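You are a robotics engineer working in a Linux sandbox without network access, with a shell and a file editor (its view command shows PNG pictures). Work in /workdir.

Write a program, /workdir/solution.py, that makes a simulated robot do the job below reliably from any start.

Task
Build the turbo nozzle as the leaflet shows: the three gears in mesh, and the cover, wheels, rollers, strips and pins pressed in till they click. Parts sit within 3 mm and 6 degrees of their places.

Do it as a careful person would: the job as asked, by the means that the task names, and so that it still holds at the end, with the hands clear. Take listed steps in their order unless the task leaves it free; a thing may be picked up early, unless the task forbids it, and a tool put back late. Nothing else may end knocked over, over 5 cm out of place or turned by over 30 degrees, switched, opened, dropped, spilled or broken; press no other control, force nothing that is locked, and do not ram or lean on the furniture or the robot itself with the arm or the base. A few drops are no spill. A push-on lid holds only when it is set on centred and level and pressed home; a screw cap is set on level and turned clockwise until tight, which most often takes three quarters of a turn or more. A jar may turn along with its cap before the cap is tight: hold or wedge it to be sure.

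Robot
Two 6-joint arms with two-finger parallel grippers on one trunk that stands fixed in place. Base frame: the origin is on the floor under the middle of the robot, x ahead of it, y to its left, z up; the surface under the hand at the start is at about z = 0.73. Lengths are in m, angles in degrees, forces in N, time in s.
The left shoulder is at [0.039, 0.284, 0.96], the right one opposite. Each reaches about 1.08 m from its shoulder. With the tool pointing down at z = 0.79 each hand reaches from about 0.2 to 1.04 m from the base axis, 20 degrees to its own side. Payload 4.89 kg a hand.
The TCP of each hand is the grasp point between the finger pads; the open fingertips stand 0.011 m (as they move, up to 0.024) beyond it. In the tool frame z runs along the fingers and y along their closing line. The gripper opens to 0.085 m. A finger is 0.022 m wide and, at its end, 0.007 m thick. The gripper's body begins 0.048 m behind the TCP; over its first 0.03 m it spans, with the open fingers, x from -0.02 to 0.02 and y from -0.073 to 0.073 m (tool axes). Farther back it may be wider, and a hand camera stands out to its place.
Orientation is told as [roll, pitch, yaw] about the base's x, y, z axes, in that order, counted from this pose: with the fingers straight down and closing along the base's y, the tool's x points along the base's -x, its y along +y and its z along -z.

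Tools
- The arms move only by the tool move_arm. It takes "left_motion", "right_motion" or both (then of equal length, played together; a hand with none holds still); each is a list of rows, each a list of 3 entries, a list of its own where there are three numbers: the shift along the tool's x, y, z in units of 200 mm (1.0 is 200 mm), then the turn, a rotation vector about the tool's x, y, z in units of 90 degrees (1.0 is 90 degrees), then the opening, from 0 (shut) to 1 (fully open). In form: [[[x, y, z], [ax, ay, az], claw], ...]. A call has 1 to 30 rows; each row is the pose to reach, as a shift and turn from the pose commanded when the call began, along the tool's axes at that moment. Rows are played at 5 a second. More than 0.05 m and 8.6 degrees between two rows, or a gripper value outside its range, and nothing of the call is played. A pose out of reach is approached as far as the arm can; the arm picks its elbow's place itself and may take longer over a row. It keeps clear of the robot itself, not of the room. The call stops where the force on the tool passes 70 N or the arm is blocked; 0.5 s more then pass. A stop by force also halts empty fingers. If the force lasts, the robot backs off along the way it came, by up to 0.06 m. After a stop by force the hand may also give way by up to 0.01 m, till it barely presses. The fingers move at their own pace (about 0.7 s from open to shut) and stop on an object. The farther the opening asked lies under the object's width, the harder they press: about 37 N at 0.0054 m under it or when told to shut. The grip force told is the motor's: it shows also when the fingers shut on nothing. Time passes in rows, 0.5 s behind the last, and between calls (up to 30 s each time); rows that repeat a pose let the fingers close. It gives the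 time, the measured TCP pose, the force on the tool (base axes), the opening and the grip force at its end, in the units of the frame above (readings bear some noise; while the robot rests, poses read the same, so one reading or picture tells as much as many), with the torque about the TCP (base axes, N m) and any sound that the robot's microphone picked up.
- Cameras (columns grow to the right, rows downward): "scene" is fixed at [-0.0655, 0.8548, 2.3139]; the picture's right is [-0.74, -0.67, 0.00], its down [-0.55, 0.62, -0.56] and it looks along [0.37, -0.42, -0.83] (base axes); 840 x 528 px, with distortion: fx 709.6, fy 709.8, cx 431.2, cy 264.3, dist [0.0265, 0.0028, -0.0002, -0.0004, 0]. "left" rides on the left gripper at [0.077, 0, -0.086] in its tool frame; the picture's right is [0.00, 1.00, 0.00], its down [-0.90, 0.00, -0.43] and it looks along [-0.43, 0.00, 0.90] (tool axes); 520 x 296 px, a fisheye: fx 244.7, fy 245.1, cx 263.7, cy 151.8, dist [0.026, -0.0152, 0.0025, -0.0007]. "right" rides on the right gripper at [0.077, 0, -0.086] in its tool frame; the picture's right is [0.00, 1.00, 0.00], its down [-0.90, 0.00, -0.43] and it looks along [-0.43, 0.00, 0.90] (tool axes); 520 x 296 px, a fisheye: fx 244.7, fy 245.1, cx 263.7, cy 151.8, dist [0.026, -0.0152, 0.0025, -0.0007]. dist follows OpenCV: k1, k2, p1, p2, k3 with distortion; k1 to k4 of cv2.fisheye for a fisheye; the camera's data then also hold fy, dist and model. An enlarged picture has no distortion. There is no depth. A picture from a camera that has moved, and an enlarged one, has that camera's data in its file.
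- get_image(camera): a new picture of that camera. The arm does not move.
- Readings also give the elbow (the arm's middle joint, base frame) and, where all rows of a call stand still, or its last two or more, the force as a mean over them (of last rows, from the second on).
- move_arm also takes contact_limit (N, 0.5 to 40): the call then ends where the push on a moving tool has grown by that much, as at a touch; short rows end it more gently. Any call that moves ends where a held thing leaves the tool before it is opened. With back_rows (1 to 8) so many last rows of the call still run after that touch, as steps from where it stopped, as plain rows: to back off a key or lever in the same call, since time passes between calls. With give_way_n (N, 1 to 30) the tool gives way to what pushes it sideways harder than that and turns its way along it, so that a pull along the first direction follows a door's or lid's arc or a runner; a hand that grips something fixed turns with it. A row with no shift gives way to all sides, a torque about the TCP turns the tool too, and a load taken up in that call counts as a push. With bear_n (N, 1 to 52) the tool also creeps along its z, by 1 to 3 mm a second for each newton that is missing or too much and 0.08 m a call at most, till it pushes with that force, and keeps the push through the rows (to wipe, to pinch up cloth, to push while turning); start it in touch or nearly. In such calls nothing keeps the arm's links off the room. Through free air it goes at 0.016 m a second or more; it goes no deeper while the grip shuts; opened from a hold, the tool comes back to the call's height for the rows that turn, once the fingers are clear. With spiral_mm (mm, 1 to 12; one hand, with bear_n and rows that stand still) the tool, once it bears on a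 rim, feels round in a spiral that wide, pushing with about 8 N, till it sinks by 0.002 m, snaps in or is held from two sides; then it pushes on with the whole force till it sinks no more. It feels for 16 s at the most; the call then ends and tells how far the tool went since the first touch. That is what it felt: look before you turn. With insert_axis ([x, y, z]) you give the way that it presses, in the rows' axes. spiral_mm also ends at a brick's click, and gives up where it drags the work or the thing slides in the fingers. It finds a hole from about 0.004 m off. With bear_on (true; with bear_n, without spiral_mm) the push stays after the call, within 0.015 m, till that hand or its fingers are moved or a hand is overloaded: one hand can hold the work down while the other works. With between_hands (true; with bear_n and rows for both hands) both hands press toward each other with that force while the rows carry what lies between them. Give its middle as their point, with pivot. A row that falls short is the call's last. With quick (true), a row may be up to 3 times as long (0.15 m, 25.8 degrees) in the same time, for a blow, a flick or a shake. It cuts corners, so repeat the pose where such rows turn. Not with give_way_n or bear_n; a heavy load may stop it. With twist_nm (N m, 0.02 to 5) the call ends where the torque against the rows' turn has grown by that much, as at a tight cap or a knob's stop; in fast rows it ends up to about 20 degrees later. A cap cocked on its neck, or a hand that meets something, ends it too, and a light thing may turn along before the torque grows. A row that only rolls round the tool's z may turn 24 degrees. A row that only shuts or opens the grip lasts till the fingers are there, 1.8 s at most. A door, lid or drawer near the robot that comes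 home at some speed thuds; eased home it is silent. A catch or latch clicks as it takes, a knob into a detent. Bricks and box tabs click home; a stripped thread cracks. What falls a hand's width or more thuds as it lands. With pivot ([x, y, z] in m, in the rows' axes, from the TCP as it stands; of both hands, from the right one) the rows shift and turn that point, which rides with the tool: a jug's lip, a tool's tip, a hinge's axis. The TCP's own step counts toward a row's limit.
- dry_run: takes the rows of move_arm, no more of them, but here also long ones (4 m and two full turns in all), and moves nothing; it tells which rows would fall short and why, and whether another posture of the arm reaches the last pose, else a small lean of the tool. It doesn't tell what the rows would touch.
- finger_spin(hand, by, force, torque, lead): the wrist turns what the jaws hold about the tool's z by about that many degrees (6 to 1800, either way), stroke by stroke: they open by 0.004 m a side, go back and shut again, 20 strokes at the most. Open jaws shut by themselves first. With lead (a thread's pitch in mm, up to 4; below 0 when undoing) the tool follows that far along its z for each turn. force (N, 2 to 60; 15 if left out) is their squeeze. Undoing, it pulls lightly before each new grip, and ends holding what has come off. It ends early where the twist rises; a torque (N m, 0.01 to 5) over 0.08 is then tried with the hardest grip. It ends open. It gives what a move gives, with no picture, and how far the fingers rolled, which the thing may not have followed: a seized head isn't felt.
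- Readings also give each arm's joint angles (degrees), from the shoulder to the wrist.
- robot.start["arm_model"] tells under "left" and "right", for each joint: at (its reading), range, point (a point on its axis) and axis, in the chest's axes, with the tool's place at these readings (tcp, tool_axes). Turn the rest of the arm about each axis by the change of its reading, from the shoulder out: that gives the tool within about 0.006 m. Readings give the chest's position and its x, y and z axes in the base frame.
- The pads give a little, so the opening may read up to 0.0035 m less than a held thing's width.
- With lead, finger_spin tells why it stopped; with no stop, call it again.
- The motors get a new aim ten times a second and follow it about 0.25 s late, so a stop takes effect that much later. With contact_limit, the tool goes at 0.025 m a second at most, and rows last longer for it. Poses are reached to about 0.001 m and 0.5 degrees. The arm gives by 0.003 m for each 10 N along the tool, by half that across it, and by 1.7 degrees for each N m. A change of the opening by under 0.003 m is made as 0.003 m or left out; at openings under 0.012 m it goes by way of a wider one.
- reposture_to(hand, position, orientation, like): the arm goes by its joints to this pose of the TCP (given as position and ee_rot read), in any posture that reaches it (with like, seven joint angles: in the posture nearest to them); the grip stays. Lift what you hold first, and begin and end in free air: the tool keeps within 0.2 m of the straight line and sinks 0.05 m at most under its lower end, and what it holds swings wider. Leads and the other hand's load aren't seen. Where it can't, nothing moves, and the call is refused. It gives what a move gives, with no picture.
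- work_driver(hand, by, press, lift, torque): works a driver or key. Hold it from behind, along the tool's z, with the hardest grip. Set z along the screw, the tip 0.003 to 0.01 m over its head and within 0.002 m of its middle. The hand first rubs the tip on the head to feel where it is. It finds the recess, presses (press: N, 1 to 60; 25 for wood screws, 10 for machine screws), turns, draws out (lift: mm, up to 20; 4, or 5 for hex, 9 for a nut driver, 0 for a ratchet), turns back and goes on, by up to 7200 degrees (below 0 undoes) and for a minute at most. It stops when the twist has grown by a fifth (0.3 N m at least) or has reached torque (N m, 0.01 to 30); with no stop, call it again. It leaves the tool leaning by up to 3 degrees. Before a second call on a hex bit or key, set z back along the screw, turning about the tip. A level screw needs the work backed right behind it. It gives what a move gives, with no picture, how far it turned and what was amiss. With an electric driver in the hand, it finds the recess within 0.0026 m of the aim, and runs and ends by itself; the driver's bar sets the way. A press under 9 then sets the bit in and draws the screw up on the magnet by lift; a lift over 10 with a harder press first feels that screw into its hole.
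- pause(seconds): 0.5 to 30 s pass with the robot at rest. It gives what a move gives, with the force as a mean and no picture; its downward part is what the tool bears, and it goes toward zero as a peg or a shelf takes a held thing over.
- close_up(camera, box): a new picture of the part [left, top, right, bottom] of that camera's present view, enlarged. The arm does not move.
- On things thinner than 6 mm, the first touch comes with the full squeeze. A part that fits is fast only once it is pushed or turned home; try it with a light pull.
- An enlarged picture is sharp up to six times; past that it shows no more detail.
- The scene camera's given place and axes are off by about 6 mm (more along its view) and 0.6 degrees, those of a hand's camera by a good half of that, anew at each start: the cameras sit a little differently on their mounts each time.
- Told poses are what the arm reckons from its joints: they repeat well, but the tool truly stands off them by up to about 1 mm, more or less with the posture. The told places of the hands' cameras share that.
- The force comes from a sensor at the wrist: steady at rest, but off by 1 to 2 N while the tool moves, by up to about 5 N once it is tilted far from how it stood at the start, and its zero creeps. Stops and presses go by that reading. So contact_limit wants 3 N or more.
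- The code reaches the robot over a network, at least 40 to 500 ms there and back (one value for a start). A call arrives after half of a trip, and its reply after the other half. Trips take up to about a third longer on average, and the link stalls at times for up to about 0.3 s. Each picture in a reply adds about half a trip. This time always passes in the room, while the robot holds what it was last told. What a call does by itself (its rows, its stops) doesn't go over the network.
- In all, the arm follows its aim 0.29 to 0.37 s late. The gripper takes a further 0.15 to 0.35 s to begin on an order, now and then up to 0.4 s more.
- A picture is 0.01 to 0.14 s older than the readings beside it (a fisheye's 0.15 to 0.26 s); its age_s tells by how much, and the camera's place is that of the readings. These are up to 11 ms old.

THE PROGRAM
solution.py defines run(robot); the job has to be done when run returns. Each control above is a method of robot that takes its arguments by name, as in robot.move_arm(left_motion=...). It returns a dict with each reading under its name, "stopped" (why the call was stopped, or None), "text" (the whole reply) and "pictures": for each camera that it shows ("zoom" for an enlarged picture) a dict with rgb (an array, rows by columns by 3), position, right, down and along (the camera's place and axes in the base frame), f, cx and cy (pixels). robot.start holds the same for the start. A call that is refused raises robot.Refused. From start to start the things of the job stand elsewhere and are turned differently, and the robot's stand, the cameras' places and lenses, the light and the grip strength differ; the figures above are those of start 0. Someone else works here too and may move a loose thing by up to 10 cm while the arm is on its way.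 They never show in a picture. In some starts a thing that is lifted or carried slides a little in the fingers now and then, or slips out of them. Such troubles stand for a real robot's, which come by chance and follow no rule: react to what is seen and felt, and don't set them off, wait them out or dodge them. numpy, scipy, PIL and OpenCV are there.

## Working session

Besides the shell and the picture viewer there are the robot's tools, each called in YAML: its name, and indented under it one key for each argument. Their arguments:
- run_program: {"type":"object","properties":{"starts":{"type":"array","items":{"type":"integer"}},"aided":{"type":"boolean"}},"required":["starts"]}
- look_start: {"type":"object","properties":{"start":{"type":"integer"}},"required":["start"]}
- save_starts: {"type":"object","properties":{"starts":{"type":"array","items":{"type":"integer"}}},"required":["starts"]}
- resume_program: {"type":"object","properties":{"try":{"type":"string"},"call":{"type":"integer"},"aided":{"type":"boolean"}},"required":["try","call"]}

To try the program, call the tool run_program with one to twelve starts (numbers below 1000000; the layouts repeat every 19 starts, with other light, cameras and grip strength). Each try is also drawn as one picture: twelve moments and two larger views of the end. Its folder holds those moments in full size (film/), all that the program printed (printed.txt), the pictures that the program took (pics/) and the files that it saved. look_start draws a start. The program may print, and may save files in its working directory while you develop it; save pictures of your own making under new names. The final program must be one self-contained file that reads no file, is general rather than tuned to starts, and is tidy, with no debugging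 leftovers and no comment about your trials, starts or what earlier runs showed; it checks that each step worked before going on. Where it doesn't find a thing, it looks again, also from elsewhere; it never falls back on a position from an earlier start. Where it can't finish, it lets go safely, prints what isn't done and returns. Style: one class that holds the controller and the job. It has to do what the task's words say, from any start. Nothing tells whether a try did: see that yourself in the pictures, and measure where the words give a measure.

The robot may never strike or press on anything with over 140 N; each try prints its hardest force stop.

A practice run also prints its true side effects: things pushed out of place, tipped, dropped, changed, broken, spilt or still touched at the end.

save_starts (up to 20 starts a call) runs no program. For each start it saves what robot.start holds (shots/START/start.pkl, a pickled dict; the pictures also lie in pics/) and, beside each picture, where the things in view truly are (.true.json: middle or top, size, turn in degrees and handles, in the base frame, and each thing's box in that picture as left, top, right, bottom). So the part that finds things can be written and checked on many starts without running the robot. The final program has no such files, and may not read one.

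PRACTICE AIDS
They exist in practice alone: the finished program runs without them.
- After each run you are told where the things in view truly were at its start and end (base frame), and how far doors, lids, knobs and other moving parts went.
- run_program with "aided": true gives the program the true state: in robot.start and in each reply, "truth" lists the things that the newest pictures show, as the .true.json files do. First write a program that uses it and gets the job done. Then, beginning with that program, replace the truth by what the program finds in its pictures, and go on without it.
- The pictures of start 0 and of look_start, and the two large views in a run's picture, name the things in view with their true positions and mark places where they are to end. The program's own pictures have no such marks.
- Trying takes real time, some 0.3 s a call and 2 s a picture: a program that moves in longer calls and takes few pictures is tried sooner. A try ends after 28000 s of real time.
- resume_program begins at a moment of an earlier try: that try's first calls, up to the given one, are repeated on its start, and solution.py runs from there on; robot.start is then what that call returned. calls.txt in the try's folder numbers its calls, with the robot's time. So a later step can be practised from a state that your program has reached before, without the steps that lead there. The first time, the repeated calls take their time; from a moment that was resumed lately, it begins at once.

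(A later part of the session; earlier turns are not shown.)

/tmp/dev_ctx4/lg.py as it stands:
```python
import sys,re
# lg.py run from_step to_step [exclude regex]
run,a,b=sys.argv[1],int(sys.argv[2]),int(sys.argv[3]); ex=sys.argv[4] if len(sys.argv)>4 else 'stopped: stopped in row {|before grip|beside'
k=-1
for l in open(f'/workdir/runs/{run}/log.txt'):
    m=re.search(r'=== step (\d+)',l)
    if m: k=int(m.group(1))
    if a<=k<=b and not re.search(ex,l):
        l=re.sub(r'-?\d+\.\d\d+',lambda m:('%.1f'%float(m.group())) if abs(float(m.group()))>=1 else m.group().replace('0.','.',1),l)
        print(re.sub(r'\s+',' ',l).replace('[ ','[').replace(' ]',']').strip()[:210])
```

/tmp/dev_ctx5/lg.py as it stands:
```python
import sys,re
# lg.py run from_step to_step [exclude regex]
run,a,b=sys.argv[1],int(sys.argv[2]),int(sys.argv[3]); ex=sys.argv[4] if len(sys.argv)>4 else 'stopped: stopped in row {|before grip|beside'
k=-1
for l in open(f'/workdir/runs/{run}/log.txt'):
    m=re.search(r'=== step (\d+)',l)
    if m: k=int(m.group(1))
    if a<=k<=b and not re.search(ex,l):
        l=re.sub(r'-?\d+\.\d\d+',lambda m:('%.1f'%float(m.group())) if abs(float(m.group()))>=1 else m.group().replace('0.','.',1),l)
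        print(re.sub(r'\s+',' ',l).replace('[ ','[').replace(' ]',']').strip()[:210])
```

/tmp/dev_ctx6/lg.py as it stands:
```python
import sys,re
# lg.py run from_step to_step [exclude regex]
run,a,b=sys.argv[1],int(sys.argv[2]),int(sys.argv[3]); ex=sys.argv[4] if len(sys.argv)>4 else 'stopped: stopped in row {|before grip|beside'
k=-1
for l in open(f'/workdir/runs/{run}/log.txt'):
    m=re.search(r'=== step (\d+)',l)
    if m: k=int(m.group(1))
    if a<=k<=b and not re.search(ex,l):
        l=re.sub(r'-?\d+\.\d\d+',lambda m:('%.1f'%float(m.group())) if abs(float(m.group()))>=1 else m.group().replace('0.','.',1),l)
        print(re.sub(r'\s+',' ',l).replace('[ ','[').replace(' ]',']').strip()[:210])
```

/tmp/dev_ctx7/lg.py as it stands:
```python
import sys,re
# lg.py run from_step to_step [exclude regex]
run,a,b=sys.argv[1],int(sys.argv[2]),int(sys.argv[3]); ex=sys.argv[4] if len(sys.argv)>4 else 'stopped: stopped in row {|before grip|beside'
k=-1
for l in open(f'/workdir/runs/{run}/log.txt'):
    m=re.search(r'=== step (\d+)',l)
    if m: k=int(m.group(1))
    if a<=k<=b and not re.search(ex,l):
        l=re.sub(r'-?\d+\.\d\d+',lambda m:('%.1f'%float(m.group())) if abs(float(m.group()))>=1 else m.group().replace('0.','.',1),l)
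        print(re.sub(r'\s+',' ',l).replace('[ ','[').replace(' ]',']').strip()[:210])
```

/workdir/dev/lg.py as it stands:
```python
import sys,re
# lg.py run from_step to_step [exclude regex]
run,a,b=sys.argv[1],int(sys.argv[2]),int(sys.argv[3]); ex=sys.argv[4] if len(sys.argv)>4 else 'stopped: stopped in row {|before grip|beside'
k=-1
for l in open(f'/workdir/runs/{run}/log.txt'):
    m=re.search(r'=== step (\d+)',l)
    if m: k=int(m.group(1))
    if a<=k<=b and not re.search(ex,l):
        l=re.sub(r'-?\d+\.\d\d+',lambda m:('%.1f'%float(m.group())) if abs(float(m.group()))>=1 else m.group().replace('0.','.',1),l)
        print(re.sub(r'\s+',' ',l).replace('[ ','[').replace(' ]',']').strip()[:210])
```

run_program:
  starts: [173,138,148,124,147,177,156,136,122,187,152,112]

```text
start 173: the program ran to its end; ended at 1085 s after 470 calls; force stops 0; side effects: none; picture: runs/028_start173/film.png
truly, at the start (base frame, m): white bearing block middle [0.578, 0.285, 0.759], turned -73.0 degrees; white bearing block middle [0.592, 0.358, 0.747], turned -37.0 degrees; brush roll middle [0.72, 0.21, 0.761], turned -90.0 degrees; idler gear middle [0.633, 0.305, 0.755], turned -25.0 degrees; yellow turbine middle [0.598, 0.13, 0.762], turned 163.0 degrees; nozzle sole middle [0.72, -0.295, 0.755], turned -90.0 degrees; large rear wheel middle [0.609, -0.266, 0.753], turned 179.0 degrees; small blue roller middle [0.733, -0.099, 0.751], turned 97.0 degrees; bristle strip middle [0.46, -0.231, 0.747], turned 148.0 degrees; red lock pin middle [0.703, -0.464, 0.751], turned 16.0 degrees; large rear wheel middle [0.534, -0.301, 0.753], turned 179.0 degrees; small blue roller middle [0.442, -0.303, 0.739], turned 76.0 degrees; bristle strip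 middle [0.427, -0.46, 0.736], turned -103.0 degrees; red lock pin middle [0.808, -0.384, 0.739], turned -90.0 degrees; clear turbine cover middle [0.502, 0.151, 0.758], turned -113.0 degrees; nozzle housing middle [0.589, -0.06, 0.763], turned -90.0 degrees
truly, at the end (base frame, m): white bearing block middle [0.543, -0.156, 0.763], turned -90.0 degrees; white bearing block middle [0.543, 0.038, 0.763], turned -90.0 degrees; brush roll middle [0.543, -0.059, 0.768], turned -90.0 degrees; idler gear middle [0.573, -0.093, 0.768], turned -90.0 degrees; yellow turbine middle [0.595, -0.067, 0.768], turned -90.0 degrees; nozzle sole middle [0.542, -0.059, 0.773], turned -90.0 degrees; large rear wheel middle [0.613, -0.147, 0.77], turned -90.0 degrees; small blue roller middle [0.503, 0.021, 0.779], turned 90.0 degrees; bristle strip middle [0.578, 0.033, 0.771], turned 90.0 degrees; red lock pin middle [0.542, 0.063, 0.767], turned 104.0 degrees; large rear wheel middle [0.612, 0.029, 0.77], turned -90.0 degrees; small blue roller middle [0.504, -0.139, 0.779], turned -90.0 degrees; bristle strip middle [0.579, -0.151, 0.771], turned 90.0 degrees; red lock pin middle [0.543, -0.181, 0.767], turned -102.0 degrees; clear turbine cover middle [0.598, -0.059, 0.777], turned -90.0 degrees
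The turbo nozzle is built.

start 138: the program ran to its end; ended at 899 s after 409 calls; force stops 0; side effects: none; picture: runs/028_start138/film.png
truly, at the start (base frame, m): white bearing block middle [0.577, 0.411, 0.759], turned -2.0 degrees; white bearing block middle [0.616, 0.401, 0.759], turned 140.0 degrees; brush roll middle [0.82, 0.31, 0.761], turned -90.0 degrees; idler gear middle [0.556, 0.106, 0.743], turned -151.0 degrees; yellow turbine middle [0.74, 0.248, 0.764], turned -90.0 degrees; nozzle sole middle [0.82, -0.195, 0.755], turned -90.0 degrees; large rear wheel middle [0.74, -0.16, 0.763], turned -90.0 degrees; small blue roller middle [0.685, -0.16, 0.751], turned 14.0 degrees; bristle strip middle [0.603, -0.175, 0.759], turned -90.0 degrees; red lock pin middle [0.714, -0.207, 0.751], turned -18.0 degrees; large rear wheel middle [0.703, -0.307, 0.753], turned -160.0 degrees; small blue roller middle [0.67, -0.23, 0.754], turned -90.0 degrees; bristle strip middle [0.566, -0.304, 0.748], turned -57.0 degrees; red lock pin middle [0.541, -0.152, 0.746], turned -176.0 degrees; clear turbine cover middle [0.533, 0.263, 0.754], turned -57.0 degrees; nozzle housing middle [0.689, 0.04, 0.763], turned -90.0 degrees
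truly, at the end (base frame, m): white bearing block middle [0.64, -0.057, 0.763], turned -90.0 degrees; white bearing block middle [0.642, 0.137, 0.763], turned 89.0 degrees; brush roll middle [0.641, 0.04, 0.768], turned -91.0 degrees; idler gear middle [0.671, 0.006, 0.768], turned -90.0 degrees; yellow turbine middle [0.693, 0.032, 0.768], turned -90.0 degrees; nozzle sole middle [0.642, 0.04, 0.773], turned -91.0 degrees; large rear wheel middle [0.71, -0.049, 0.77], turned -91.0 degrees; small blue roller middle [0.601, -0.04, 0.779], turned 89.0 degrees; bristle strip middle [0.678, 0.132, 0.771], turned -91.0 degrees; red lock pin middle [0.642, 0.162, 0.767], turned 123.0 degrees; large rear wheel middle [0.712, 0.127, 0.77], turned 90.0 degrees; small blue roller middle [0.603, 0.12, 0.779], turned -90.0 degrees; bristle strip middle [0.676, -0.052, 0.771], turned 90.0 degrees; red lock pin middle [0.64, -0.082, 0.767], turned -137.0 degrees; clear turbine cover middle [0.696, 0.039, 0.777], turned -91.0 degrees
The turbo nozzle is built.

start 148: the program ran to its end; ended at 783 s after 378 calls; force stops 0; side effects: none; picture: runs/028_start148/film.png
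truly, at the start (base frame, m): white bearing block middle [0.584, 0.373, 0.736], turned 174.0 degrees; white bearing block middle [0.481, 0.136, 0.736], turned -77.0 degrees; brush roll middle [0.8, 0.273, 0.758], turned 68.0 degrees; idler gear middle [0.698, 0.277, 0.755], turned 127.0 degrees; yellow turbine middle [0.69, 0.148, 0.764], turned -90.0 degrees; nozzle sole middle [0.77, -0.295, 0.755], turned -90.0 degrees; large rear wheel middle [0.69, -0.26, 0.763], turned -90.0 degrees; small blue roller middle [0.633, -0.289, 0.751], turned -102.0 degrees; bristle strip middle [0.498, -0.22, 0.747], turned 90.0 degrees; red lock pin middle [0.729, -0.544, 0.739], turned -116.0 degrees; large rear wheel middle [0.661, -0.387, 0.753], turned -10.0 degrees; small blue roller middle [0.625, -0.452, 0.751], turned 153.0 degrees; bristle strip middle [0.511, -0.438, 0.747], turned 134.0 degrees; red lock pin middle [0.668, -0.453, 0.751], turned 166.0 degrees; clear turbine cover middle [0.535, 0.235, 0.758], turned -82.0 degrees; nozzle housing middle [0.639, -0.06, 0.763], turned -90.0 degrees
truly, at the end (base frame, m): white bearing block middle [0.592, -0.156, 0.763], turned -90.0 degrees; white bearing block middle [0.593, 0.038, 0.763], turned 90.0 degrees; brush roll middle [0.592, -0.059, 0.768], turned -90.0 degrees; idler gear middle [0.624, -0.094, 0.768], turned 90.0 degrees; yellow turbine middle [0.644, -0.067, 0.768], turned -90.0 degrees; nozzle sole middle [0.593, -0.06, 0.773], turned -90.0 degrees; large rear wheel middle [0.663, -0.147, 0.77], turned -90.0 degrees; small blue roller middle [0.554, 0.021, 0.779], turned -90.0 degrees; bristle strip middle [0.629, 0.033, 0.771], turned -90.0 degrees; red lock pin middle [0.593, -0.181, 0.767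], turned 72.0 degrees; large rear wheel middle [0.663, 0.029, 0.77], turned 90.0 degrees; small blue roller middle [0.554, -0.139, 0.779], turned -90.0 degrees; bristle strip middle [0.629, -0.151, 0.771], turned 90.0 degrees; red lock pin middle [0.593, 0.063, 0.767], turned 116.0 degrees; clear turbine cover middle [0.648, -0.059, 0.777], turned -90.0 degrees
The turbo nozzle is built.

start 124: the program ran to its end; ended at 1014 s after 447 calls; force stops 0; side effects: none; picture: runs/028_start124/film.png
truly, at the start (base frame, m): white bearing block middle [0.547, 0.234, 0.759], turned 92.0 degrees; white bearing block middle [0.626, 0.291, 0.759], turned -162.0 degrees; brush roll middle [0.77, 0.31, 0.761], turned -90.0 degrees; idler gear middle [0.67, 0.497, 0.739], turned -43.0 degrees; yellow turbine middle [0.69, 0.247, 0.764], turned -90.0 degrees; nozzle sole middle [0.77, -0.195, 0.755], turned -90.0 degrees; large rear wheel middle [0.661, -0.144, 0.753], turned 180.0 degrees; small blue roller middle [0.62, -0.16, 0.754], turned -90.0 degrees; bristle strip middle [0.582, -0.215, 0.748], turned -137.0 degrees; red lock pin middle [0.662, -0.299, 0.751], turned 155.0 degrees; large rear wheel middle [0.52, -0.151, 0.753], turned 180.0 degrees; small blue roller middle [0.667, -0.451, 0.739], turned -144.0 degrees; bristle strip middle [0.445, -0.281, 0.736], turned 62.0 degrees; red lock pin middle [0.617, -0.262, 0.751], turned -173.0 degrees; clear turbine cover middle [0.527, 0.37, 0.758], turned 70.0 degrees; nozzle housing middle [0.639, 0.04, 0.763], turned -90.0 degrees
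truly, at the end (base frame, m): white bearing block middle [0.592, -0.056, 0.763], turned 90.0 degrees; white bearing block middle [0.592, 0.138, 0.763], turned -90.0 degrees; brush roll middle [0.593, 0.041, 0.768], turned -90.0 degrees; idler gear middle [0.623, 0.007, 0.768], turned 90.0 degrees; yellow turbine middle [0.644, 0.033, 0.768], turned -90.0 degrees; nozzle sole middle [0.592, 0.041, 0.773], turned -90.0 degrees; large rear wheel middle [0.663, 0.129, 0.77], turned -90.0 degrees; small blue roller middle [0.554, 0.121, 0.779], turned -90.0 degrees; bristle strip middle [0.629, -0.051, 0.771], turned 90.0 degrees; red lock pin middle [0.593, -0.081, 0.767], turned -84.0 degrees; large rear wheel middle [0.663, -0.047, 0.77], turned 90.0 degrees; small blue roller middle [0.554, -0.039, 0.779], turned -90.0 degrees; bristle strip middle [0.629, 0.133, 0.771], turned 90.0 degrees; red lock pin middle [0.593, 0.163, 0.767], turned 109.0 degrees; clear turbine cover middle [0.648, 0.041, 0.777], turned -90.0 degrees
The turbo nozzle is built.

start 147: the program ran to its end; ended at 836 s after 312 calls; force stops 0; side effects: none; picture: runs/028_start147/film.png
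truly, at the start (base frame, m): white bearing block middle [0.555, 0.237, 0.759], turned 88.0 degrees; white bearing block middle [0.529, 0.38, 0.759], turned -2.0 degrees; brush roll middle [0.77, 0.26, 0.761], turned -90.0 degrees; idler gear middle [0.729, 0.405, 0.743], turned 55.0 degrees; yellow turbine middle [0.658, 0.199, 0.762], turned 28.0 degrees; nozzle sole middle [0.77, -0.245, 0.755], turned -90.0 degrees; large rear wheel middle [0.715, -0.239, 0.753], turned -163.0 degrees; small blue roller middle [0.655, -0.181, 0.751], turned 94.0 degrees; bristle strip middle [0.513, -0.247, 0.748], turned 138.0 degrees; red lock pin middle [0.479, -0.216, 0.739], turned 86.0 degrees; large rear wheel middle [0.667, -0.303, 0.753], turned -163.0 degrees; small blue roller middle [0.62, -0.28, 0.754], turned -90.0 degrees; bristle strip middle [0.596, -0.438, 0.741], turned -150.0 degrees; red lock pin middle [0.671, -0.39, 0.751], turned -73.0 degrees; clear turbine cover middle [0.505, 0.295, 0.755], turned 13.0 degrees; nozzle housing middle [0.639, -0.01, 0.763], turned -90.0 degrees
truly, at the end (base frame, m): white bearing block middle [0.592, -0.107, 0.763], turned 90.0 degrees; white bearing block middle [0.591, 0.087, 0.763], turned -90.0 degrees; brush roll middle [0.592, -0.01, 0.768], turned -90.0 degrees; idler gear middle [0.623, -0.044, 0.768], turned 90.0 degrees; yellow turbine middle [0.644, -0.018, 0.768], turned -90.0 degrees; nozzle sole middle [0.77, -0.245, 0.755], turned -90.0 degrees; large rear wheel middle [0.715, -0.239, 0.753], turned -160.0 degrees; small blue roller middle [0.553, 0.07, 0.779], turned -90.0 degrees; bristle strip middle [0.513, -0.247, 0.748], turned 137.0 degrees; red lock pin middle [0.478, -0.216, 0.739],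 turned 86.0 degrees; large rear wheel middle [0.667, -0.303, 0.753], turned -160.0 degrees; small blue roller middle [0.553, -0.09, 0.779], turned -90.0 degrees; bristle strip middle [0.628, 0.082, 0.771], turned 90.0 degrees; red lock pin middle [0.671, -0.39, 0.751], turned -73.0 degrees; clear turbine cover middle [0.647, -0.01, 0.777], turned -90.0 degrees
Not built in: bristle strip, wheel, wheel, sole, lock pin, lock pin.

start 177: the program ran to its end; ended at 1459 s after 662 calls; force stops 0; side effects: none; picture: runs/028_start177/film.png
truly, at the start (base frame, m): white bearing block middle [0.588, 0.306, 0.759], turned 101.0 degrees; white bearing block middle [0.687, 0.239, 0.759], turned -45.0 degrees; brush roll middle [0.82, 0.21, 0.761], turned -90.0 degrees; idler gear middle [0.787, 0.452, 0.743], turned 1.0 degrees; yellow turbine middle [0.71, 0.136, 0.762], turned 84.0 degrees; nozzle sole middle [0.82, -0.295, 0.755], turned -90.0 degrees; large rear wheel middle [0.829, -0.122, 0.753], turned -90.0 degrees; small blue roller middle [0.67, -0.26, 0.754], turned -90.0 degrees; bristle strip middle [0.706, -0.332, 0.748], turned 103.0 degrees; red lock pin middle [0.77, -0.393, 0.751], turned 77.0 degrees; large rear wheel middle [0.717, -0.48, 0.741], turned -34.0 degrees; small blue roller middle [0.767, -0.442, 0.751], turned -90.0 degrees; bristle strip middle [0.629, -0.457, 0.748], turned 116.0 degrees; red lock pin middle [0.641, -0.321, 0.751], turned 132.0 degrees; clear turbine cover middle [0.58, 0.157, 0.756], turned 24.0 degrees; nozzle housing middle [0.689, -0.06, 0.763], turned -90.0 degrees
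truly, at the end (base frame, m): white bearing block middle [0.642, -0.157, 0.763], turned 90.0 degrees; white bearing block middle [0.642, 0.038, 0.763], turned -90.0 degrees; brush roll middle [0.643, -0.06, 0.768], turned -90.0 degrees; idler gear middle [0.673, -0.094, 0.768], turned -91.0 degrees; yellow turbine middle [0.695, -0.067, 0.768], turned -90.0 degrees; nozzle sole middle [0.643, -0.059, 0.773], turned -90.0 degrees; large rear wheel middle [0.713, 0.029, 0.77], turned -90.0 degrees; small blue roller middle [0.604, 0.021, 0.779], turned -90.0 degrees; bristle strip middle [0.678, -0.151, 0.771], turned 90.0 degrees; red lock pin middle [0.643, -0.181, 0.767], turned -168.0 degrees; large rear wheel middle [0.712, -0.147, 0.77], turned 90.0 degrees; small blue roller middle [0.604, -0.139, 0.779], turned 90.0 degrees; bristle strip middle [0.679, 0.033, 0.771], turned 90.0 degrees; red lock pin middle [0.643, 0.063, 0.767], turned 112.0 degrees; clear turbine cover middle [0.698, -0.059, 0.777], turned -90.0 degrees
The turbo nozzle is built.

start 156: the program ran to its end; ended at 755 s after 326 calls; force stops 0; side effects: none; picture: runs/028_start156/film.png
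truly, at the start (base frame, m): white bearing block middle [0.562, 0.176, 0.759], turned -151.0 degrees; white bearing block middle [0.583, 0.407, 0.747], turned -25.0 degrees; brush roll middle [0.766, 0.28, 0.757], turned -179.0 degrees; idler gear middle [0.407, 0.027, 0.739], turned 17.0 degrees; yellow turbine middle [0.64, 0.197, 0.764], turned -90.0 degrees; nozzle sole middle [0.72, -0.245, 0.755], turned -90.0 degrees; large rear wheel middle [0.614, -0.188, 0.753], turned -5.0 degrees; small blue roller middle [0.729, 0.089, 0.751], turned -10.0 degrees; bristle strip middle [0.521, -0.219, 0.748], turned -78.0 degrees; red lock pin middle [0.61, -0.274, 0.751], turned 144.0 degrees; large rear wheel middle [0.59, -0.399, 0.753], turned -5.0 degrees; small blue roller middle [0.663, -0.301, 0.751], turned -175.0 degrees; bristle strip middle [0.396, -0.348, 0.736], turned -7.0 degrees; red lock pin middle [0.46, -0.217, 0.743], turned -162.0 degrees; clear turbine cover middle [0.547, 0.262, 0.758], turned 47.0 degrees; nozzle housing middle [0.589, -0.01, 0.763], turned -90.0 degrees
truly, at the end (base frame, m): white bearing block middle [0.542, -0.107, 0.763], turned -90.0 degrees; white bearing block middle [0.542, 0.087, 0.763], turned -90.0 degrees; brush roll middle [0.541, -0.01, 0.768], turned -90.0 degrees; idler gear middle [0.573, -0.044, 0.768], turned -90.0 degrees; yellow turbine middle [0.594, -0.018, 0.768], turned -90.0 degrees; nozzle sole middle [0.72, -0.245, 0.755], turned -90.0 degrees; large rear wheel middle [0.614, -0.188, 0.753], turned -161.0 degrees; small blue roller middle [0.503, -0.09, 0.779], turned 90.0 degrees; bristle strip middle [0.578, -0.102, 0.772], turned 90.0 degrees; red lock pin middle [0.61, -0.274, 0.751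], turned 144.0 degrees; large rear wheel middle [0.59, -0.399, 0.753], turned -161.0 degrees; small blue roller middle [0.503, 0.07, 0.779], turned -90.0 degrees; bristle strip middle [0.578, 0.082, 0.771], turned -90.0 degrees; red lock pin middle [0.46, -0.217, 0.743], turned -157.0 degrees; clear turbine cover middle [0.597, -0.01, 0.777], turned -90.0 degrees
Not built in: bristle strip, wheel, wheel, sole, lock pin, lock pin.

start 136: the program ran to its end; ended at 995 s after 425 calls; force stops 0; side effects: none; picture: runs/028_start136/film.png
truly, at the start (base frame, m): white bearing block middle [0.451, 0.127, 0.747], turned 92.0 degrees; white bearing block middle [0.441, 0.196, 0.736], turned 7.0 degrees; brush roll middle [0.72, 0.21, 0.761], turned -90.0 degrees; idler gear middle [0.616, 0.28, 0.755], turned -84.0 degrees; yellow turbine middle [0.64, 0.148, 0.764], turned -90.0 degrees; nozzle sole middle [0.711, -0.37, 0.755], turned -85.0 degrees; large rear wheel middle [0.749, -0.123, 0.753], turned -142.0 degrees; small blue roller middle [0.594, -0.232, 0.751], turned -90.0 degrees; bristle strip middle [0.471, -0.278, 0.748], turned -124.0 degrees; red lock pin middle [0.532, -0.264, 0.751], turned -129.0 degrees; large rear wheel middle [0.595, -0.375, 0.753], turned -142.0 degrees; small blue roller middle [0.608, -0.29, 0.751], turned 106.0 degrees; bristle strip middle [0.479, -0.456, 0.748], turned -12.0 degrees; red lock pin middle [0.599, -0.481, 0.739], turned -71.0 degrees; clear turbine cover middle [0.482, 0.268, 0.758], turned -118.0 degrees; nozzle housing middle [0.589, -0.06, 0.763], turned -90.0 degrees
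truly, at the end (base frame, m): white bearing block middle [0.543, -0.156, 0.763], turned 90.0 degrees; white bearing block middle [0.542, 0.038, 0.763], turned 90.0 degrees; brush roll middle [0.542, -0.059, 0.768], turned -90.0 degrees; idler gear middle [0.573, -0.093, 0.768], turned -90.0 degrees; yellow turbine middle [0.595, -0.067, 0.768], turned -90.0 degrees; nozzle sole middle [0.542, -0.059, 0.773], turned -90.0 degrees; large rear wheel middle [0.612, 0.029, 0.77], turned -90.0 degrees; small blue roller middle [0.503, 0.021, 0.779], turned 90.0 degrees; bristle strip middle [0.579, -0.151, 0.771], turned -90.0 degrees; red lock pin middle [0.543, -0.181, 0.767], turned -82.0 degrees; large rear wheel middle [0.613, -0.147, 0.77], turned -90.0 degrees; small blue roller middle [0.504, -0.139, 0.779], turned -90.0 degrees; bristle strip middle [0.578, 0.033, 0.771], turned 90.0 degrees; red lock pin middle [0.543, 0.063, 0.767], turned 12.0 degrees; clear turbine cover middle [0.598, -0.059, 0.777], turned -90.0 degrees
The turbo nozzle is built.

start 122: the program ran to its end; ended at 908 s after 394 calls; force stops 0; side effects: none; picture: runs/028_start122/film.png
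truly, at the start (base frame, m): white bearing block middle [0.665, 0.15, 0.759], turned 12.0 degrees; white bearing block middle [0.577, 0.112, 0.736], turned 179.0 degrees; brush roll middle [0.928, 0.256, 0.755], turned 157.0 degrees; idler gear middle [0.816, 0.334, 0.755], turned 145.0 degrees; yellow turbine middle [0.763, 0.16, 0.762], turned -81.0 degrees; nozzle sole middle [0.87, -0.295, 0.755], turned -90.0 degrees; large rear wheel middle [0.79, -0.26, 0.763], turned -90.0 degrees; small blue roller middle [0.723, -0.227, 0.751], turned 82.0 degrees; bristle strip middle [0.769, -0.44, 0.748], turned 166.0 degrees; red lock pin middle [0.641, -0.307, 0.751], turned -134.0 degrees; large rear wheel middle [0.79, -0.33, 0.763], turned -90.0 degrees; small blue roller middle [0.754, -0.362, 0.751], turned 0.0 degrees; bristle strip middle [0.621, -0.456, 0.748], turned 88.0 degrees; red lock pin middle [0.598, -0.223, 0.739], turned -140.0 degrees; clear turbine cover middle [0.637, 0.272, 0.758], turned 90.0 degrees; nozzle housing middle [0.739, -0.06, 0.763], turned -90.0 degrees
truly, at the end (base frame, m): white bearing block middle [0.69, -0.156, 0.763], turned 90.0 degrees; white bearing block middle [0.691, 0.038, 0.763], turned -90.0 degrees; brush roll middle [0.69, -0.059, 0.768], turned -90.0 degrees; idler gear middle [0.721, -0.093, 0.768], turned 90.0 degrees; yellow turbine middle [0.742, -0.067, 0.768], turned -90.0 degrees; nozzle sole middle [0.691, -0.059, 0.773], turned -90.0 degrees; large rear wheel middle [0.76, -0.148, 0.77], turned -91.0 degrees; small blue roller middle [0.652, 0.021, 0.779], turned 90.0 degrees; bristle strip middle [0.726, -0.151, 0.771], turned 90.0 degrees; red lock pin middle [0.69, -0.181, 0.768], turned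 -83.0 degrees; large rear wheel middle [0.761, 0.028, 0.77], turned -91.0 degrees; small blue roller middle [0.651, -0.139, 0.779], turned 89.0 degrees; bristle strip middle [0.727, 0.033, 0.771], turned 90.0 degrees; red lock pin middle [0.691, 0.063, 0.767], turned 68.0 degrees; clear turbine cover middle [0.745, -0.059, 0.777], turned -91.0 degrees
The turbo nozzle is built.

start 187: the program ran to its end; ended at 811 s after 391 calls; force stops 0; side effects: none; picture: runs/028_start187/film.png
truly, at the start (base frame, m): white bearing block middle [0.503, 0.272, 0.759], turned -52.0 degrees; white bearing block middle [0.539, 0.357, 0.747], turned 3.0 degrees; brush roll middle [0.879, 0.203, 0.746], turned 23.0 degrees; idler gear middle [0.642, 0.337, 0.755], turned 7.0 degrees; yellow turbine middle [0.639, 0.147, 0.764], turned -90.0 degrees; nozzle sole middle [0.72, -0.295, 0.755], turned -90.0 degrees; large rear wheel middle [0.64, -0.26, 0.763], turned -90.0 degrees; small blue roller middle [0.57, -0.26, 0.754], turned -90.0 degrees; bristle strip middle [0.452, -0.243, 0.745], turned 132.0 degrees; red lock pin middle [0.571, -0.396, 0.759], turned -109.0 degrees; large rear wheel middle [0.624, -0.366, 0.753], turned -160.0 degrees; small blue roller middle [0.526, -0.312, 0.751], turned 51.0 degrees; bristle strip middle [0.455, -0.401, 0.745], turned -7.0 degrees; red lock pin middle [0.673, -0.48, 0.739], turned -136.0 degrees; clear turbine cover middle [0.504, 0.145, 0.758], turned -121.0 degrees; nozzle housing middle [0.589, -0.06, 0.763], turned -90.0 degrees
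truly, at the end (base frame, m): white bearing block middle [0.542, -0.156, 0.763], turned -90.0 degrees; white bearing block middle [0.541, 0.038, 0.763], turned -90.0 degrees; brush roll middle [0.542, -0.059, 0.768], turned -90.0 degrees; idler gear middle [0.573, -0.094, 0.768], turned 90.0 degrees; yellow turbine middle [0.593, -0.067, 0.768], turned -90.0 degrees; nozzle sole middle [0.541, -0.06, 0.773], turned -90.0 degrees; large rear wheel middle [0.612, -0.147, 0.77], turned -90.0 degrees; small blue roller middle [0.503, 0.021, 0.779], turned -90.0 degrees; bristle strip middle [0.578, -0.151, 0.771], turned 90.0 degrees; red lock pin middle [0.542, -0.181, 0.767], turned 175.0 degrees; large rear wheel middle [0.612, 0.029, 0.77], turned 90.0 degrees; small blue roller middle [0.503, -0.139, 0.779], turned 90.0 degrees; bristle strip middle [0.578, 0.033, 0.771], turned -90.0 degrees; red lock pin middle [0.542, 0.063, 0.767], turned 140.0 degrees; clear turbine cover middle [0.597, -0.059, 0.777], turned -90.0 degrees
The turbo nozzle is built.

start 152: the program ran to its end; ended at 1142 s after 471 calls; force stops 0; side effects: none; picture: runs/028_start152/film.png
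truly, at the start (base frame, m): white bearing block middle [0.587, 0.433, 0.759], turned -54.0 degrees; white bearing block middle [0.504, 0.358, 0.747], turned -161.0 degrees; brush roll middle [0.925, 0.405, 0.746], turned -78.0 degrees; idler gear middle [0.654, 0.344, 0.755], turned 116.0 degrees; yellow turbine middle [0.69, 0.247, 0.764], turned -90.0 degrees; nozzle sole middle [0.77, -0.195, 0.755], turned -90.0 degrees; large rear wheel middle [0.782, 0.006, 0.753], turned -157.0 degrees; small blue roller middle [0.64, -0.136, 0.751], turned 40.0 degrees; bristle strip middle [0.499, -0.011, 0.743], turned -125.0 degrees; red lock pin middle [0.491, -0.165, 0.746], turned 169.0 degrees; large rear wheel middle [0.661, -0.24, 0.753], turned -157.0 degrees; small blue roller middle [0.599, -0.217, 0.751], turned 95.0 degrees; bristle strip middle [0.582, -0.337, 0.748], turned 94.0 degrees; red lock pin middle [0.649, -0.344, 0.751], turned 58.0 degrees; clear turbine cover middle [0.511, 0.261, 0.755], turned 167.0 degrees; nozzle housing middle [0.639, 0.04, 0.763], turned -90.0 degrees
truly, at the end (base frame, m): white bearing block middle [0.59, -0.058, 0.763], turned -90.0 degrees; white bearing block middle [0.591, 0.136, 0.763], turned -91.0 degrees; brush roll middle [0.591, 0.039, 0.768], turned -90.0 degrees; idler gear middle [0.621, 0.005, 0.768], turned 88.0 degrees; yellow turbine middle [0.643, 0.031, 0.768], turned -90.0 degrees; nozzle sole middle [0.591, 0.039, 0.773], turned -90.0 degrees; large rear wheel middle [0.661, 0.127, 0.77], turned 90.0 degrees; small blue roller middle [0.552, 0.119, 0.779], turned 90.0 degrees; bristle strip middle [0.626, -0.053, 0.771], turned 90.0 degrees; red lock pin middle [0.59, -0.083, 0.767], turned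 -155.0 degrees; large rear wheel middle [0.66, -0.049, 0.77], turned 90.0 degrees; small blue roller middle [0.551, -0.041, 0.779], turned 89.0 degrees; bristle strip middle [0.627, 0.131, 0.771], turned 90.0 degrees; red lock pin middle [0.591, 0.161, 0.767], turned 96.0 degrees; clear turbine cover middle [0.646, 0.039, 0.777], turned -90.0 degrees
The turbo nozzle is built.

start 112: the program ran to its end; ended at 972 s after 464 calls; force stops 0; side effects: none; picture: runs/028_start112/film.png
truly, at the start (base frame, m): white bearing block middle [0.74, 0.237, 0.759], turned 157.0 degrees; white bearing block middle [0.627, 0.273, 0.759], turned -133.0 degrees; brush roll middle [0.87, 0.21, 0.761], turned -90.0 degrees; idler gear middle [0.824, 0.289, 0.755], turned 17.0 degrees; yellow turbine middle [0.79, 0.147, 0.764], turned -90.0 degrees; nozzle sole middle [0.87, -0.295, 0.755], turned -90.0 degrees; large rear wheel middle [0.895, -0.126, 0.753], turned -31.0 degrees; small blue roller middle [0.743, -0.228, 0.751], turned 166.0 degrees; bristle strip middle [0.669, -0.25, 0.748], turned -133.0 degrees; red lock pin middle [0.744, -0.442, 0.751], turned 12.0 degrees; large rear wheel middle [0.768, -0.301, 0.753], turned -31.0 degrees; small blue roller middle [0.601, -0.265, 0.739], turned -85.0 degrees; bristle strip middle [0.586, -0.445, 0.742], turned 156.0 degrees; red lock pin middle [0.695, -0.326, 0.751], turned 24.0 degrees; clear turbine cover middle [0.667, 0.121, 0.758], turned 0.0 degrees; nozzle housing middle [0.739, -0.06, 0.763], turned -90.0 degrees
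truly, at the end (base frame, m): white bearing block middle [0.692, 0.037, 0.763], turned 90.0 degrees; white bearing block middle [0.692, -0.157, 0.763], turned 90.0 degrees; brush roll middle [0.692, -0.061, 0.768], turned -90.0 degrees; idler gear middle [0.723, -0.094, 0.768], turned 90.0 degrees; yellow turbine middle [0.745, -0.067, 0.768], turned -90.0 degrees; nozzle sole middle [0.692, -0.06, 0.773], turned -90.0 degrees; large rear wheel middle [0.763, -0.148, 0.77], turned 90.0 degrees; small blue roller middle [0.654, -0.14, 0.779], turned -90.0 degrees; bristle strip middle [0.729, -0.152, 0.771], turned -90.0 degrees; red lock pin middle [0.693, 0.061, 0.767], turned 117.0 degrees; large rear wheel middle [0.763, 0.028, 0.77], turned 90.0 degrees; small blue roller middle [0.654, 0.02, 0.779], turned -90.0 degrees; bristle strip middle [0.729, 0.032, 0.771], turned 90.0 degrees; red lock pin middle [0.693, -0.182, 0.767], turned -68.0 degrees; clear turbine cover middle [0.748, -0.06, 0.777], turned -90.0 degrees
The turbo nozzle is built.
```

```bash
cd /workdir; python3 dev/st.py 028; python3 dev/lg.py 028_start147 8 9 | cut -c1-190 | head -70
```

```text
112 3:Flh 4:F~l^~hl^ 5:FmF 8:v~F 13:F~
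122 9:v~F 14:Fs
124 3:F~ 8:v~F 9:vv~Fl
136 
138 2:Fhl 3:F~ 4:F~ 8:F~ 14:vFs
147 
148 9:vF2
152 2:Fm?.F~ 8:v~F 14:vFs
156 3:F~ 7:Fm?.F
173 2:Fl 4:Fl^~hl^hl^ 9:v~v~~F~ 12:FD^NF
177 3:F~~ 10:vDL.vAvF 11:…??????.???.FF?N?.?.????…??.??.?.???…?.. 12:Fl 13:vm?.F
187 3:F~ 5:F~
439 === step 8 bristle strip call 200 real 1181 cpu 66
447 inspect bristle strip -> bristle strip [8.7 -433.4 -4.4] [-.95 -0. .32] 1.1 .65 .90 -.39 pic 72
447 plan right VIA c7.5 w70 -34/ 0> 38/ 0 open 82 77 to [-140. -370. -3.] tip [6.7 0. -1.4] pic 72
464 gripped 70 70.1 35.4 [.54 0.7 -.93] [-.17 .51 -.02 -.07 -.14 -.23]
465 in hand [-.38 -.26 -.02 -.29 -.09 .12] .73 170 pic 74
475 in hand [-.16 .17 .03 -.24 .06 -.07] .78 169 pic 75
478 touch [-.32 -.14 1.1 .02 -0.1 -.15] [-2.4 0.3 0.7]
487 inspect bristle strip -> bristle strip [-139.5 -370.2 -3.5] [0. .01 1.] .98 .59 .78 -.79 pic 77
487 plan right final c2.6 w12 0/ 0> 0/ 0 open 24 16 to [36. 92. 21.] tip [0. 0. 4.] pic 77
501 gripped 12 12.0 35.4 [-.76 -.56 1.3] [.09 -.09 -.01 -.05 -0.1 -.06]
502 in hand [-.29 -.49 .93 -0.5 .98 .04] .78 236 pic 79
514 in hand [.03 .42 -.08 .13 -.82 -.16] .69 230 pic 80
514 housing here [.18 .88 0.4 .03 .02 -.05] .59 629
521 touch [0.6 .17 1.2 -.15 .11 -.18] F [0.2 -0.3 1.3] at w 12.0
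523 heard: snap
523 push 24 [0.4 .27 -.07 .05 -.09 -.08] F [-3.3 -1.5 19.1] at [0. -3.] w 12.0
525 eased [0.5 .27 .03 .05 -.09 -.08] F [-0.9 -0.3 4.] at [31. 5.] w 12.0
528 housing here [.19 1.1 0.2 .04 .05 -.12] .59 581
528 seated [.24 -.09 .18 .01 -.19 .01] .64 213 off .35 clicked pic 81
528 === step 9 bristle strip call 237 real 1390 cpu 75
536 inspect bristle strip -> bristle strip [-82.3 -241.9 3.3] [-.96 -.22 .16] 1.0 .60 .83 1.3 pic 83
536 plan right VIA c37.2 w70 -28/13>-15/ 0 open 75 77 to [-10. 223. 4.9] tip [-1.9 0. -10.1] pic 83
574 inspect bristle strip -> bristle strip [-82.1 -242.2 3.] [-.96 -.21 .19] 1.0 .59 .82 1.3 pic 86
574 plan right VIA c39.8 w70 -28/12>-15/ 0 open 82 77 to [-10. 223. 4.9] tip [-1.9 0. -10.1] pic 86
612 scan [200 130] [] pic 88
621 scan [200 -130] [] pic 89
636 scan [200 400] [] pic 90
643 scan [200 -400] [] pic 91
657 scan [-70 400] [] pic 92
662 scan [-70 -400] [('bristle strip', [-83.0, -242.0, 5.0], 0.9)] pic 93
673 scan [-70 130] [('bristle strip', [44.0, 129.0, 31.0], .85), ('bristle strip', [-42.0, 23.0, 25.0], 0.9), ('bristle strip', [-38.0, 101.0, 31.0], .92), ('bristle strip', [20.0, 14.0, 25.
684 inspect bristle strip -> bristle strip [-13.3 121.5 19.3] [-.92 .09 -.37] .65 .42 .45 5.4 pic 96
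684 plan NONE
701 inspect bristle strip -> bristle strip [-12.9 122.2 18.5] [-.94 .03 -.35] .63 .42 .44 7.1 pic 98
701 plan NONE
719 inspect bristle strip -> bristle strip [-13.3 122.3 18.0] [-.94 .03 -.35] .67 .43 .47 6.6 pic 100
719 plan NONE
737 inspect bristle strip -> bristle strip [-13.3 122.0 19.5] [-.94 .04 -.34] .69 .45 .48 8.1 pic 102
737 plan left VIA c38.3 w70 -17/ 2>-38/ 0 open 78 77 to [-140. -93. -7.1] tip [.02 0. -11.6] pic 102
766 inspect bristle strip -> bristle strip [-13.0 122.3 18.4] [-.94 .04 -.35] .69 .45 .48 6.8 pic 105
766 plan NONE
784 inspect bristle strip -> bristle strip [-13.0 122.1 18.1] [-.94 .04 -.34] .67 .43 .48 6.6 pic 107
784 plan NONE
802 inspect bristle strip -> bristle strip [-13.0 121.8 19.5] [-.94 .01 -.34] .68 .45 .46 8.9 pic 109
802 plan NONE
819 inspect bristle strip -> bristle strip [-12.9 121.9 19.2] [-.94 .03 -.34] .69 .45 .47 8.1 pic 111
819 plan NONE
819 === step 9 None call 311 real 2074 cpu 244
```

```bash
cd /workdir; python3 dev/lg.py 028_start156 8 9 | cut -c1-190 | head -90
```

```text
405 === step 8 bristle strip call 214 real 1189 cpu 69
415 inspect bristle strip -> bristle strip [-144.5 -331.9 -7.1] [-.99 .01 -.11] 1.1 .61 .91 -1.3 pic 78
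415 plan right VIA c9.3 w70 -51/ 0> 45/ 0 open 82 77 to [-180. -240. -3.] tip [4.1 0. -.35] pic 78
431 gripped 70 70.0 39.7 [-1.2 -1.2 1.4] [-.63 0.2 -.43 -.28 -.19 .14]
432 in hand [.25 -.16 -.46 0.3 2.6 -.18] .63 196 pic 80
442 in hand [-0.1 0.1 .32 -.02 1.3 -.13] .70 196 pic 81
445 touch [-.03 -.16 .28 -.13 .18 -.11] [0.2 -0.7 0.4]
453 inspect bristle strip -> bristle strip [-179.8 -240.3 -3.8] [-0. .01 1.] .97 .60 .74 -.97 pic 83
453 plan right final c2.7 w12 7/ 0> 8/ 0 open 24 16 to [36. 92. 21.] tip [0. -.62 5.0] pic 83
466 gripped 12 12.1 40.0 [.95 -.13 1.2] [-.06 0.4 .41 -.23 .14 -.13]
467 in hand [.16 -.01 .25 .03 -.08 .15] .77 173 pic 85
473 in hand [-.01 .06 .11 .12 -.14 -.07] .71 172 pic 86
473 housing here [.99 -.18 -.16 -.03 .02 -0.] .56 651
480 touch [.35 -.27 1.4 .07 .13 -.15] F [0.4 -0.5 1.5] at w 12.1
481 heard: snap
481 push 24 [.15 .03 -.12 -.03 .13 -.05] F [-4. -4.4 19.1] at [-4. 7.] w 12.1
483 eased [.15 .03 -.12 .07 .13 -.15] F [-0.5 -0.9 3.4] at [10. 33.] w 12.1
486 housing here [1.2 -.24 -.02 -.01 .02 -.03] .57 626
486 seated [.14 .09 .01 .29 -.21 .01] .69 201 off .31 clicked pic 87
486 === step 9 bristle strip call 251 real 1419 cpu 78
493 inspect bristle strip -> bristle strip [-13.4 -207.4 4.0] [-1. .01 -.07] 1.1 .62 .93 -1.8 pic 89
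493 plan right VIA c9.8 w70 -41/ 0> 52/ 0 open 82 77 to [-140. -280. -3.] tip [3.7 0. -1.2] pic 89
506 gripped 70 70.0 39.5 [-.07 .14 -.39] [.73 -0.3 -.17 -.01 -.09 -.09]
507 in hand [-.26 -.03 .85 -0.2 2.1 .01] .56 178 pic 91
516 in hand [-0.1 0.1 -1.0 -.46 -.19 .02] .62 187 pic 92
519 touch [.36 .08 .11 -0. -.06 .16] [0. -0.4 1.1]
527 inspect bristle strip -> bristle strip [-139.6 -280.4 -3.8] [-0. .02 1.] .94 .58 .72 -1.5 pic 94
527 plan right final c2.7 w12 1/ 0> 0/ 0 open 24 16 to [36. -92. 21.] tip [0. 0. 4.] pic 94
540 gripped 12 12.1 40.0 [-.03 .23 .77] [.18 .21 .29 -.02 .12 .17]
542 in hand [-.02 -.08 0.1 .12 -.15 .24] .77 227 pic 96
553 LOST bristle strip [36.0 -91.8 81.9] 6.5
559 scan [36.0 -91.8] [('bristle strip', [60.0, -124.0, 28.0], .68), ('bristle strip', [-23.0, -97.0, 31.0], .81), ('bristle strip', [-36.0, 54.0, 31.0], .91), ('bristle strip', [53.0, 92.0,
580 inspect bristle strip -> bristle strip [-39.1 39.5 32.7] [-.95 .01 0.3] .73 .51 .45 24.6 pic 99
580 plan NONE
606 inspect bristle strip -> bristle strip [-40.3 39.4 33.3] [-.95 .22 .21] .76 .50 .52 18.8 pic 101
606 plan left VIA c11.1 w70 42/13>-38/ 0 open 82 77 to [-10. 230. 9.] tip [8.8 0. 1.4] pic 101
620 inspect bristle strip -> bristle strip [-39.9 38.0 33.3] [-.95 .19 .24] .68 .43 .50 19.6 pic 104
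620 plan left VIA c12.2 w70 25/11>-52/ 0 open 82 77 to [-10. 230. 9.] tip [1.0 0. 8.1] pic 104
647 inspect bristle strip -> bristle strip [-24.5 -99.4 17.7] [-.99 -.09 -.11] .82 .51 .62 8.7 pic 107
647 plan NONE
666 inspect bristle strip -> bristle strip [-38.0 -97.6 14.4] [-.99 0.1 .13] .83 .52 .62 4.9 pic 109
666 plan NONE
690 inspect bristle strip -> bristle strip [-37.7 -99.3 11.6] [-.99 -0.1 .13] .82 .52 .60 2.2 pic 111
690 plan NONE
715 inspect bristle strip -> bristle strip [-24. -98.7 15.3] [-.98 -.16 -.13] .80 .47 .67 3.9 pic 113
715 plan NONE
735 inspect bristle strip -> bristle strip [-23.9 -99.7 15.8] [-.96 -.25 -.12] .76 .44 .64 1.4 pic 115
735 plan NONE
735 === step 9 None call 325 real 2083 cpu 227
```

```bash
cd /workdir; awk '$1>=528 && $1<=662' runs/028_start147/log.txt | cut -c1-220; echo; awk '$1>=540 && $1<=560' runs/028_start156/log.txt | cut -c1-520; grep -n "" runs/028_start147/calls.txt | sed -n 238,262p | cut -c1-200
```

```text
  528 housing here [ 0.19  1.13  0.2   0.04  0.05 -0.12] 0.59 581
  528 seated [ 0.24 -0.09  0.18  0.01 -0.19  0.01] 0.64 213 off 0.35 clicked pic 81
  528 === step 9 bristle strip call 237 real 1390 cpu 75
  536 inspect bristle strip -> bristle strip [ -82.3  -241.88    3.26] [-0.96 -0.22  0.16] 1.02 0.60 0.83 1.34 pic 83
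  536    beside lock pin -> lock pin [-119.59 -205.58   -4.66] 1.08
  536 plan right VIA c37.2 w70 -28/13>-15/ 0 open 75 77 to [-10.  223.    4.9] tip [ -1.95   0.   -10.09] pic 83
  562 before grip [ 0.17  0.94  0.45  0.13 -1.54 -0.1 ] 0.73 185
  565       stopped: stopped in row {'contact_limit': 5} [-0.16  0.29  1.73  0.05  0.35 -0.06]
  574 inspect bristle strip -> bristle strip [ -82.14 -242.19    3.  ] [-0.96 -0.21  0.19] 1.00 0.59 0.82 1.34 pic 86
  574 plan right VIA c39.8 w70 -28/12>-15/ 0 open 82 77 to [-10.  223.    4.9] tip [ -1.95   0.   -10.09] pic 86
  598 before grip [-0.06  1.08  0.42 -1.01 -1.39  0.18] 0.74 185
  602       stopped: stopped in row {'contact_limit': 5} [-0.47  0.03  1.51  0.52  0.34 -0.  ]
  612 scan [200 130] [] pic 88
  621 scan [ 200 -130] [] pic 89
  636 scan [200 400] [] pic 90
  643 scan [ 200 -400] [] pic 91
  657 scan [-70 400] [] pic 92
  662 scan [ -70 -400] [('bristle strip', [-83.0, -242.0, 5.0], 0.9)] pic 93

  540 gripped 12 12.10 40.00 [-0.03  0.23  0.77] [ 0.18  0.21  0.29 -0.02  0.12  0.17]
  542 in hand [-0.02 -0.08  0.1   0.12 -0.15  0.24] 0.77 227 pic 96
  553 LOST bristle strip [ 36.02 -91.76  81.93] 6.50
  559 scan [ 36.02 -91.76] [('bristle strip', [60.0, -124.0, 28.0], 0.68), ('bristle strip', [-23.0, -97.0, 31.0], 0.81), ('bristle strip', [-36.0, 54.0, 31.0], 0.91), ('bristle strip', [53.0, 92.0, 21.0], 0.79), ('bristle strip', [25.0, 7.0, 25.0], 0.77)] pic 97
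238:238 533.4 s move_arm
239:239 533.7 s close_up
240:240 536.0 s move_arm
241:241 536.2 s close_up
242:242 559.2 s move_arm
243:243 561.9 s move_arm
244:244 562.1 s close_up
245:245 565.3 s move_arm
246:246 567.1 s move_arm
247:247 571.3 s move_arm
248:248 571.5 s close_up
249:249 573.8 s move_arm
250:250 574.1 s close_up
251:251 595.1 s move_arm
252:252 597.9 s move_arm
253:253 598.2 s close_up
254:254 601.8 s move_arm
255:255 603.6 s move_arm
256:256 607.7 s move_arm
257:257 611.6 s move_arm
258:258 611.9 s close_up
259:259 617.2 s move_arm
260:260 621.1 s move_arm
261:261 621.5 s close_up
262:262 633.1 s move_arm
```

```bash
cd /workdir; ls runs/028_start147/v | sed -n '/^08[2-7]/p'; cat dev/sheet.py; python3 dev/sheet.py runs/028_start147 420 82 83 84 85 86 87
```

```text
082.pkl
082.png
082_inspect.jpg
083.pkl
083.png
084.pkl
084.png
084_pregrip.jpg
085.pkl
085.png
085_inspect.jpg
086.pkl
086.png
087.pkl
087.png
087_pregrip.jpg
import sys,glob,cv2,numpy as np
d=sys.argv[1]; S=int(sys.argv[2]); F=[]
for a in sys.argv[3:]:
    if '-' in a and a[0].isdigit():
        lo,hi=map(int,a.split('-')); ns=range(lo,hi+1)
        for n in ns: F+=sorted(glob.glob(f'{d}/v/{n:03d}_*.jpg'))
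    elif a.isdigit(): F+=sorted(glob.glob(f'{d}/v/{int(a):03d}_*.jpg')) or [f'{d}/v/{int(a):03d}.png']
    else: F+=sorted(glob.glob(f'{d}/v/*_{a}.jpg'))
ims=[cv2.resize(cv2.imread(f),(S,S),interpolation=cv2.INTER_AREA) for f in F]
cols=min(len(ims),1560//S); ims+=[0*ims[0]]*(-len(ims)%cols)
cv2.imwrite('/workdir/pics/m.png',np.vstack([np.hstack(ims[i:i+cols]) for i in range(0,len(ims),cols)]))
```

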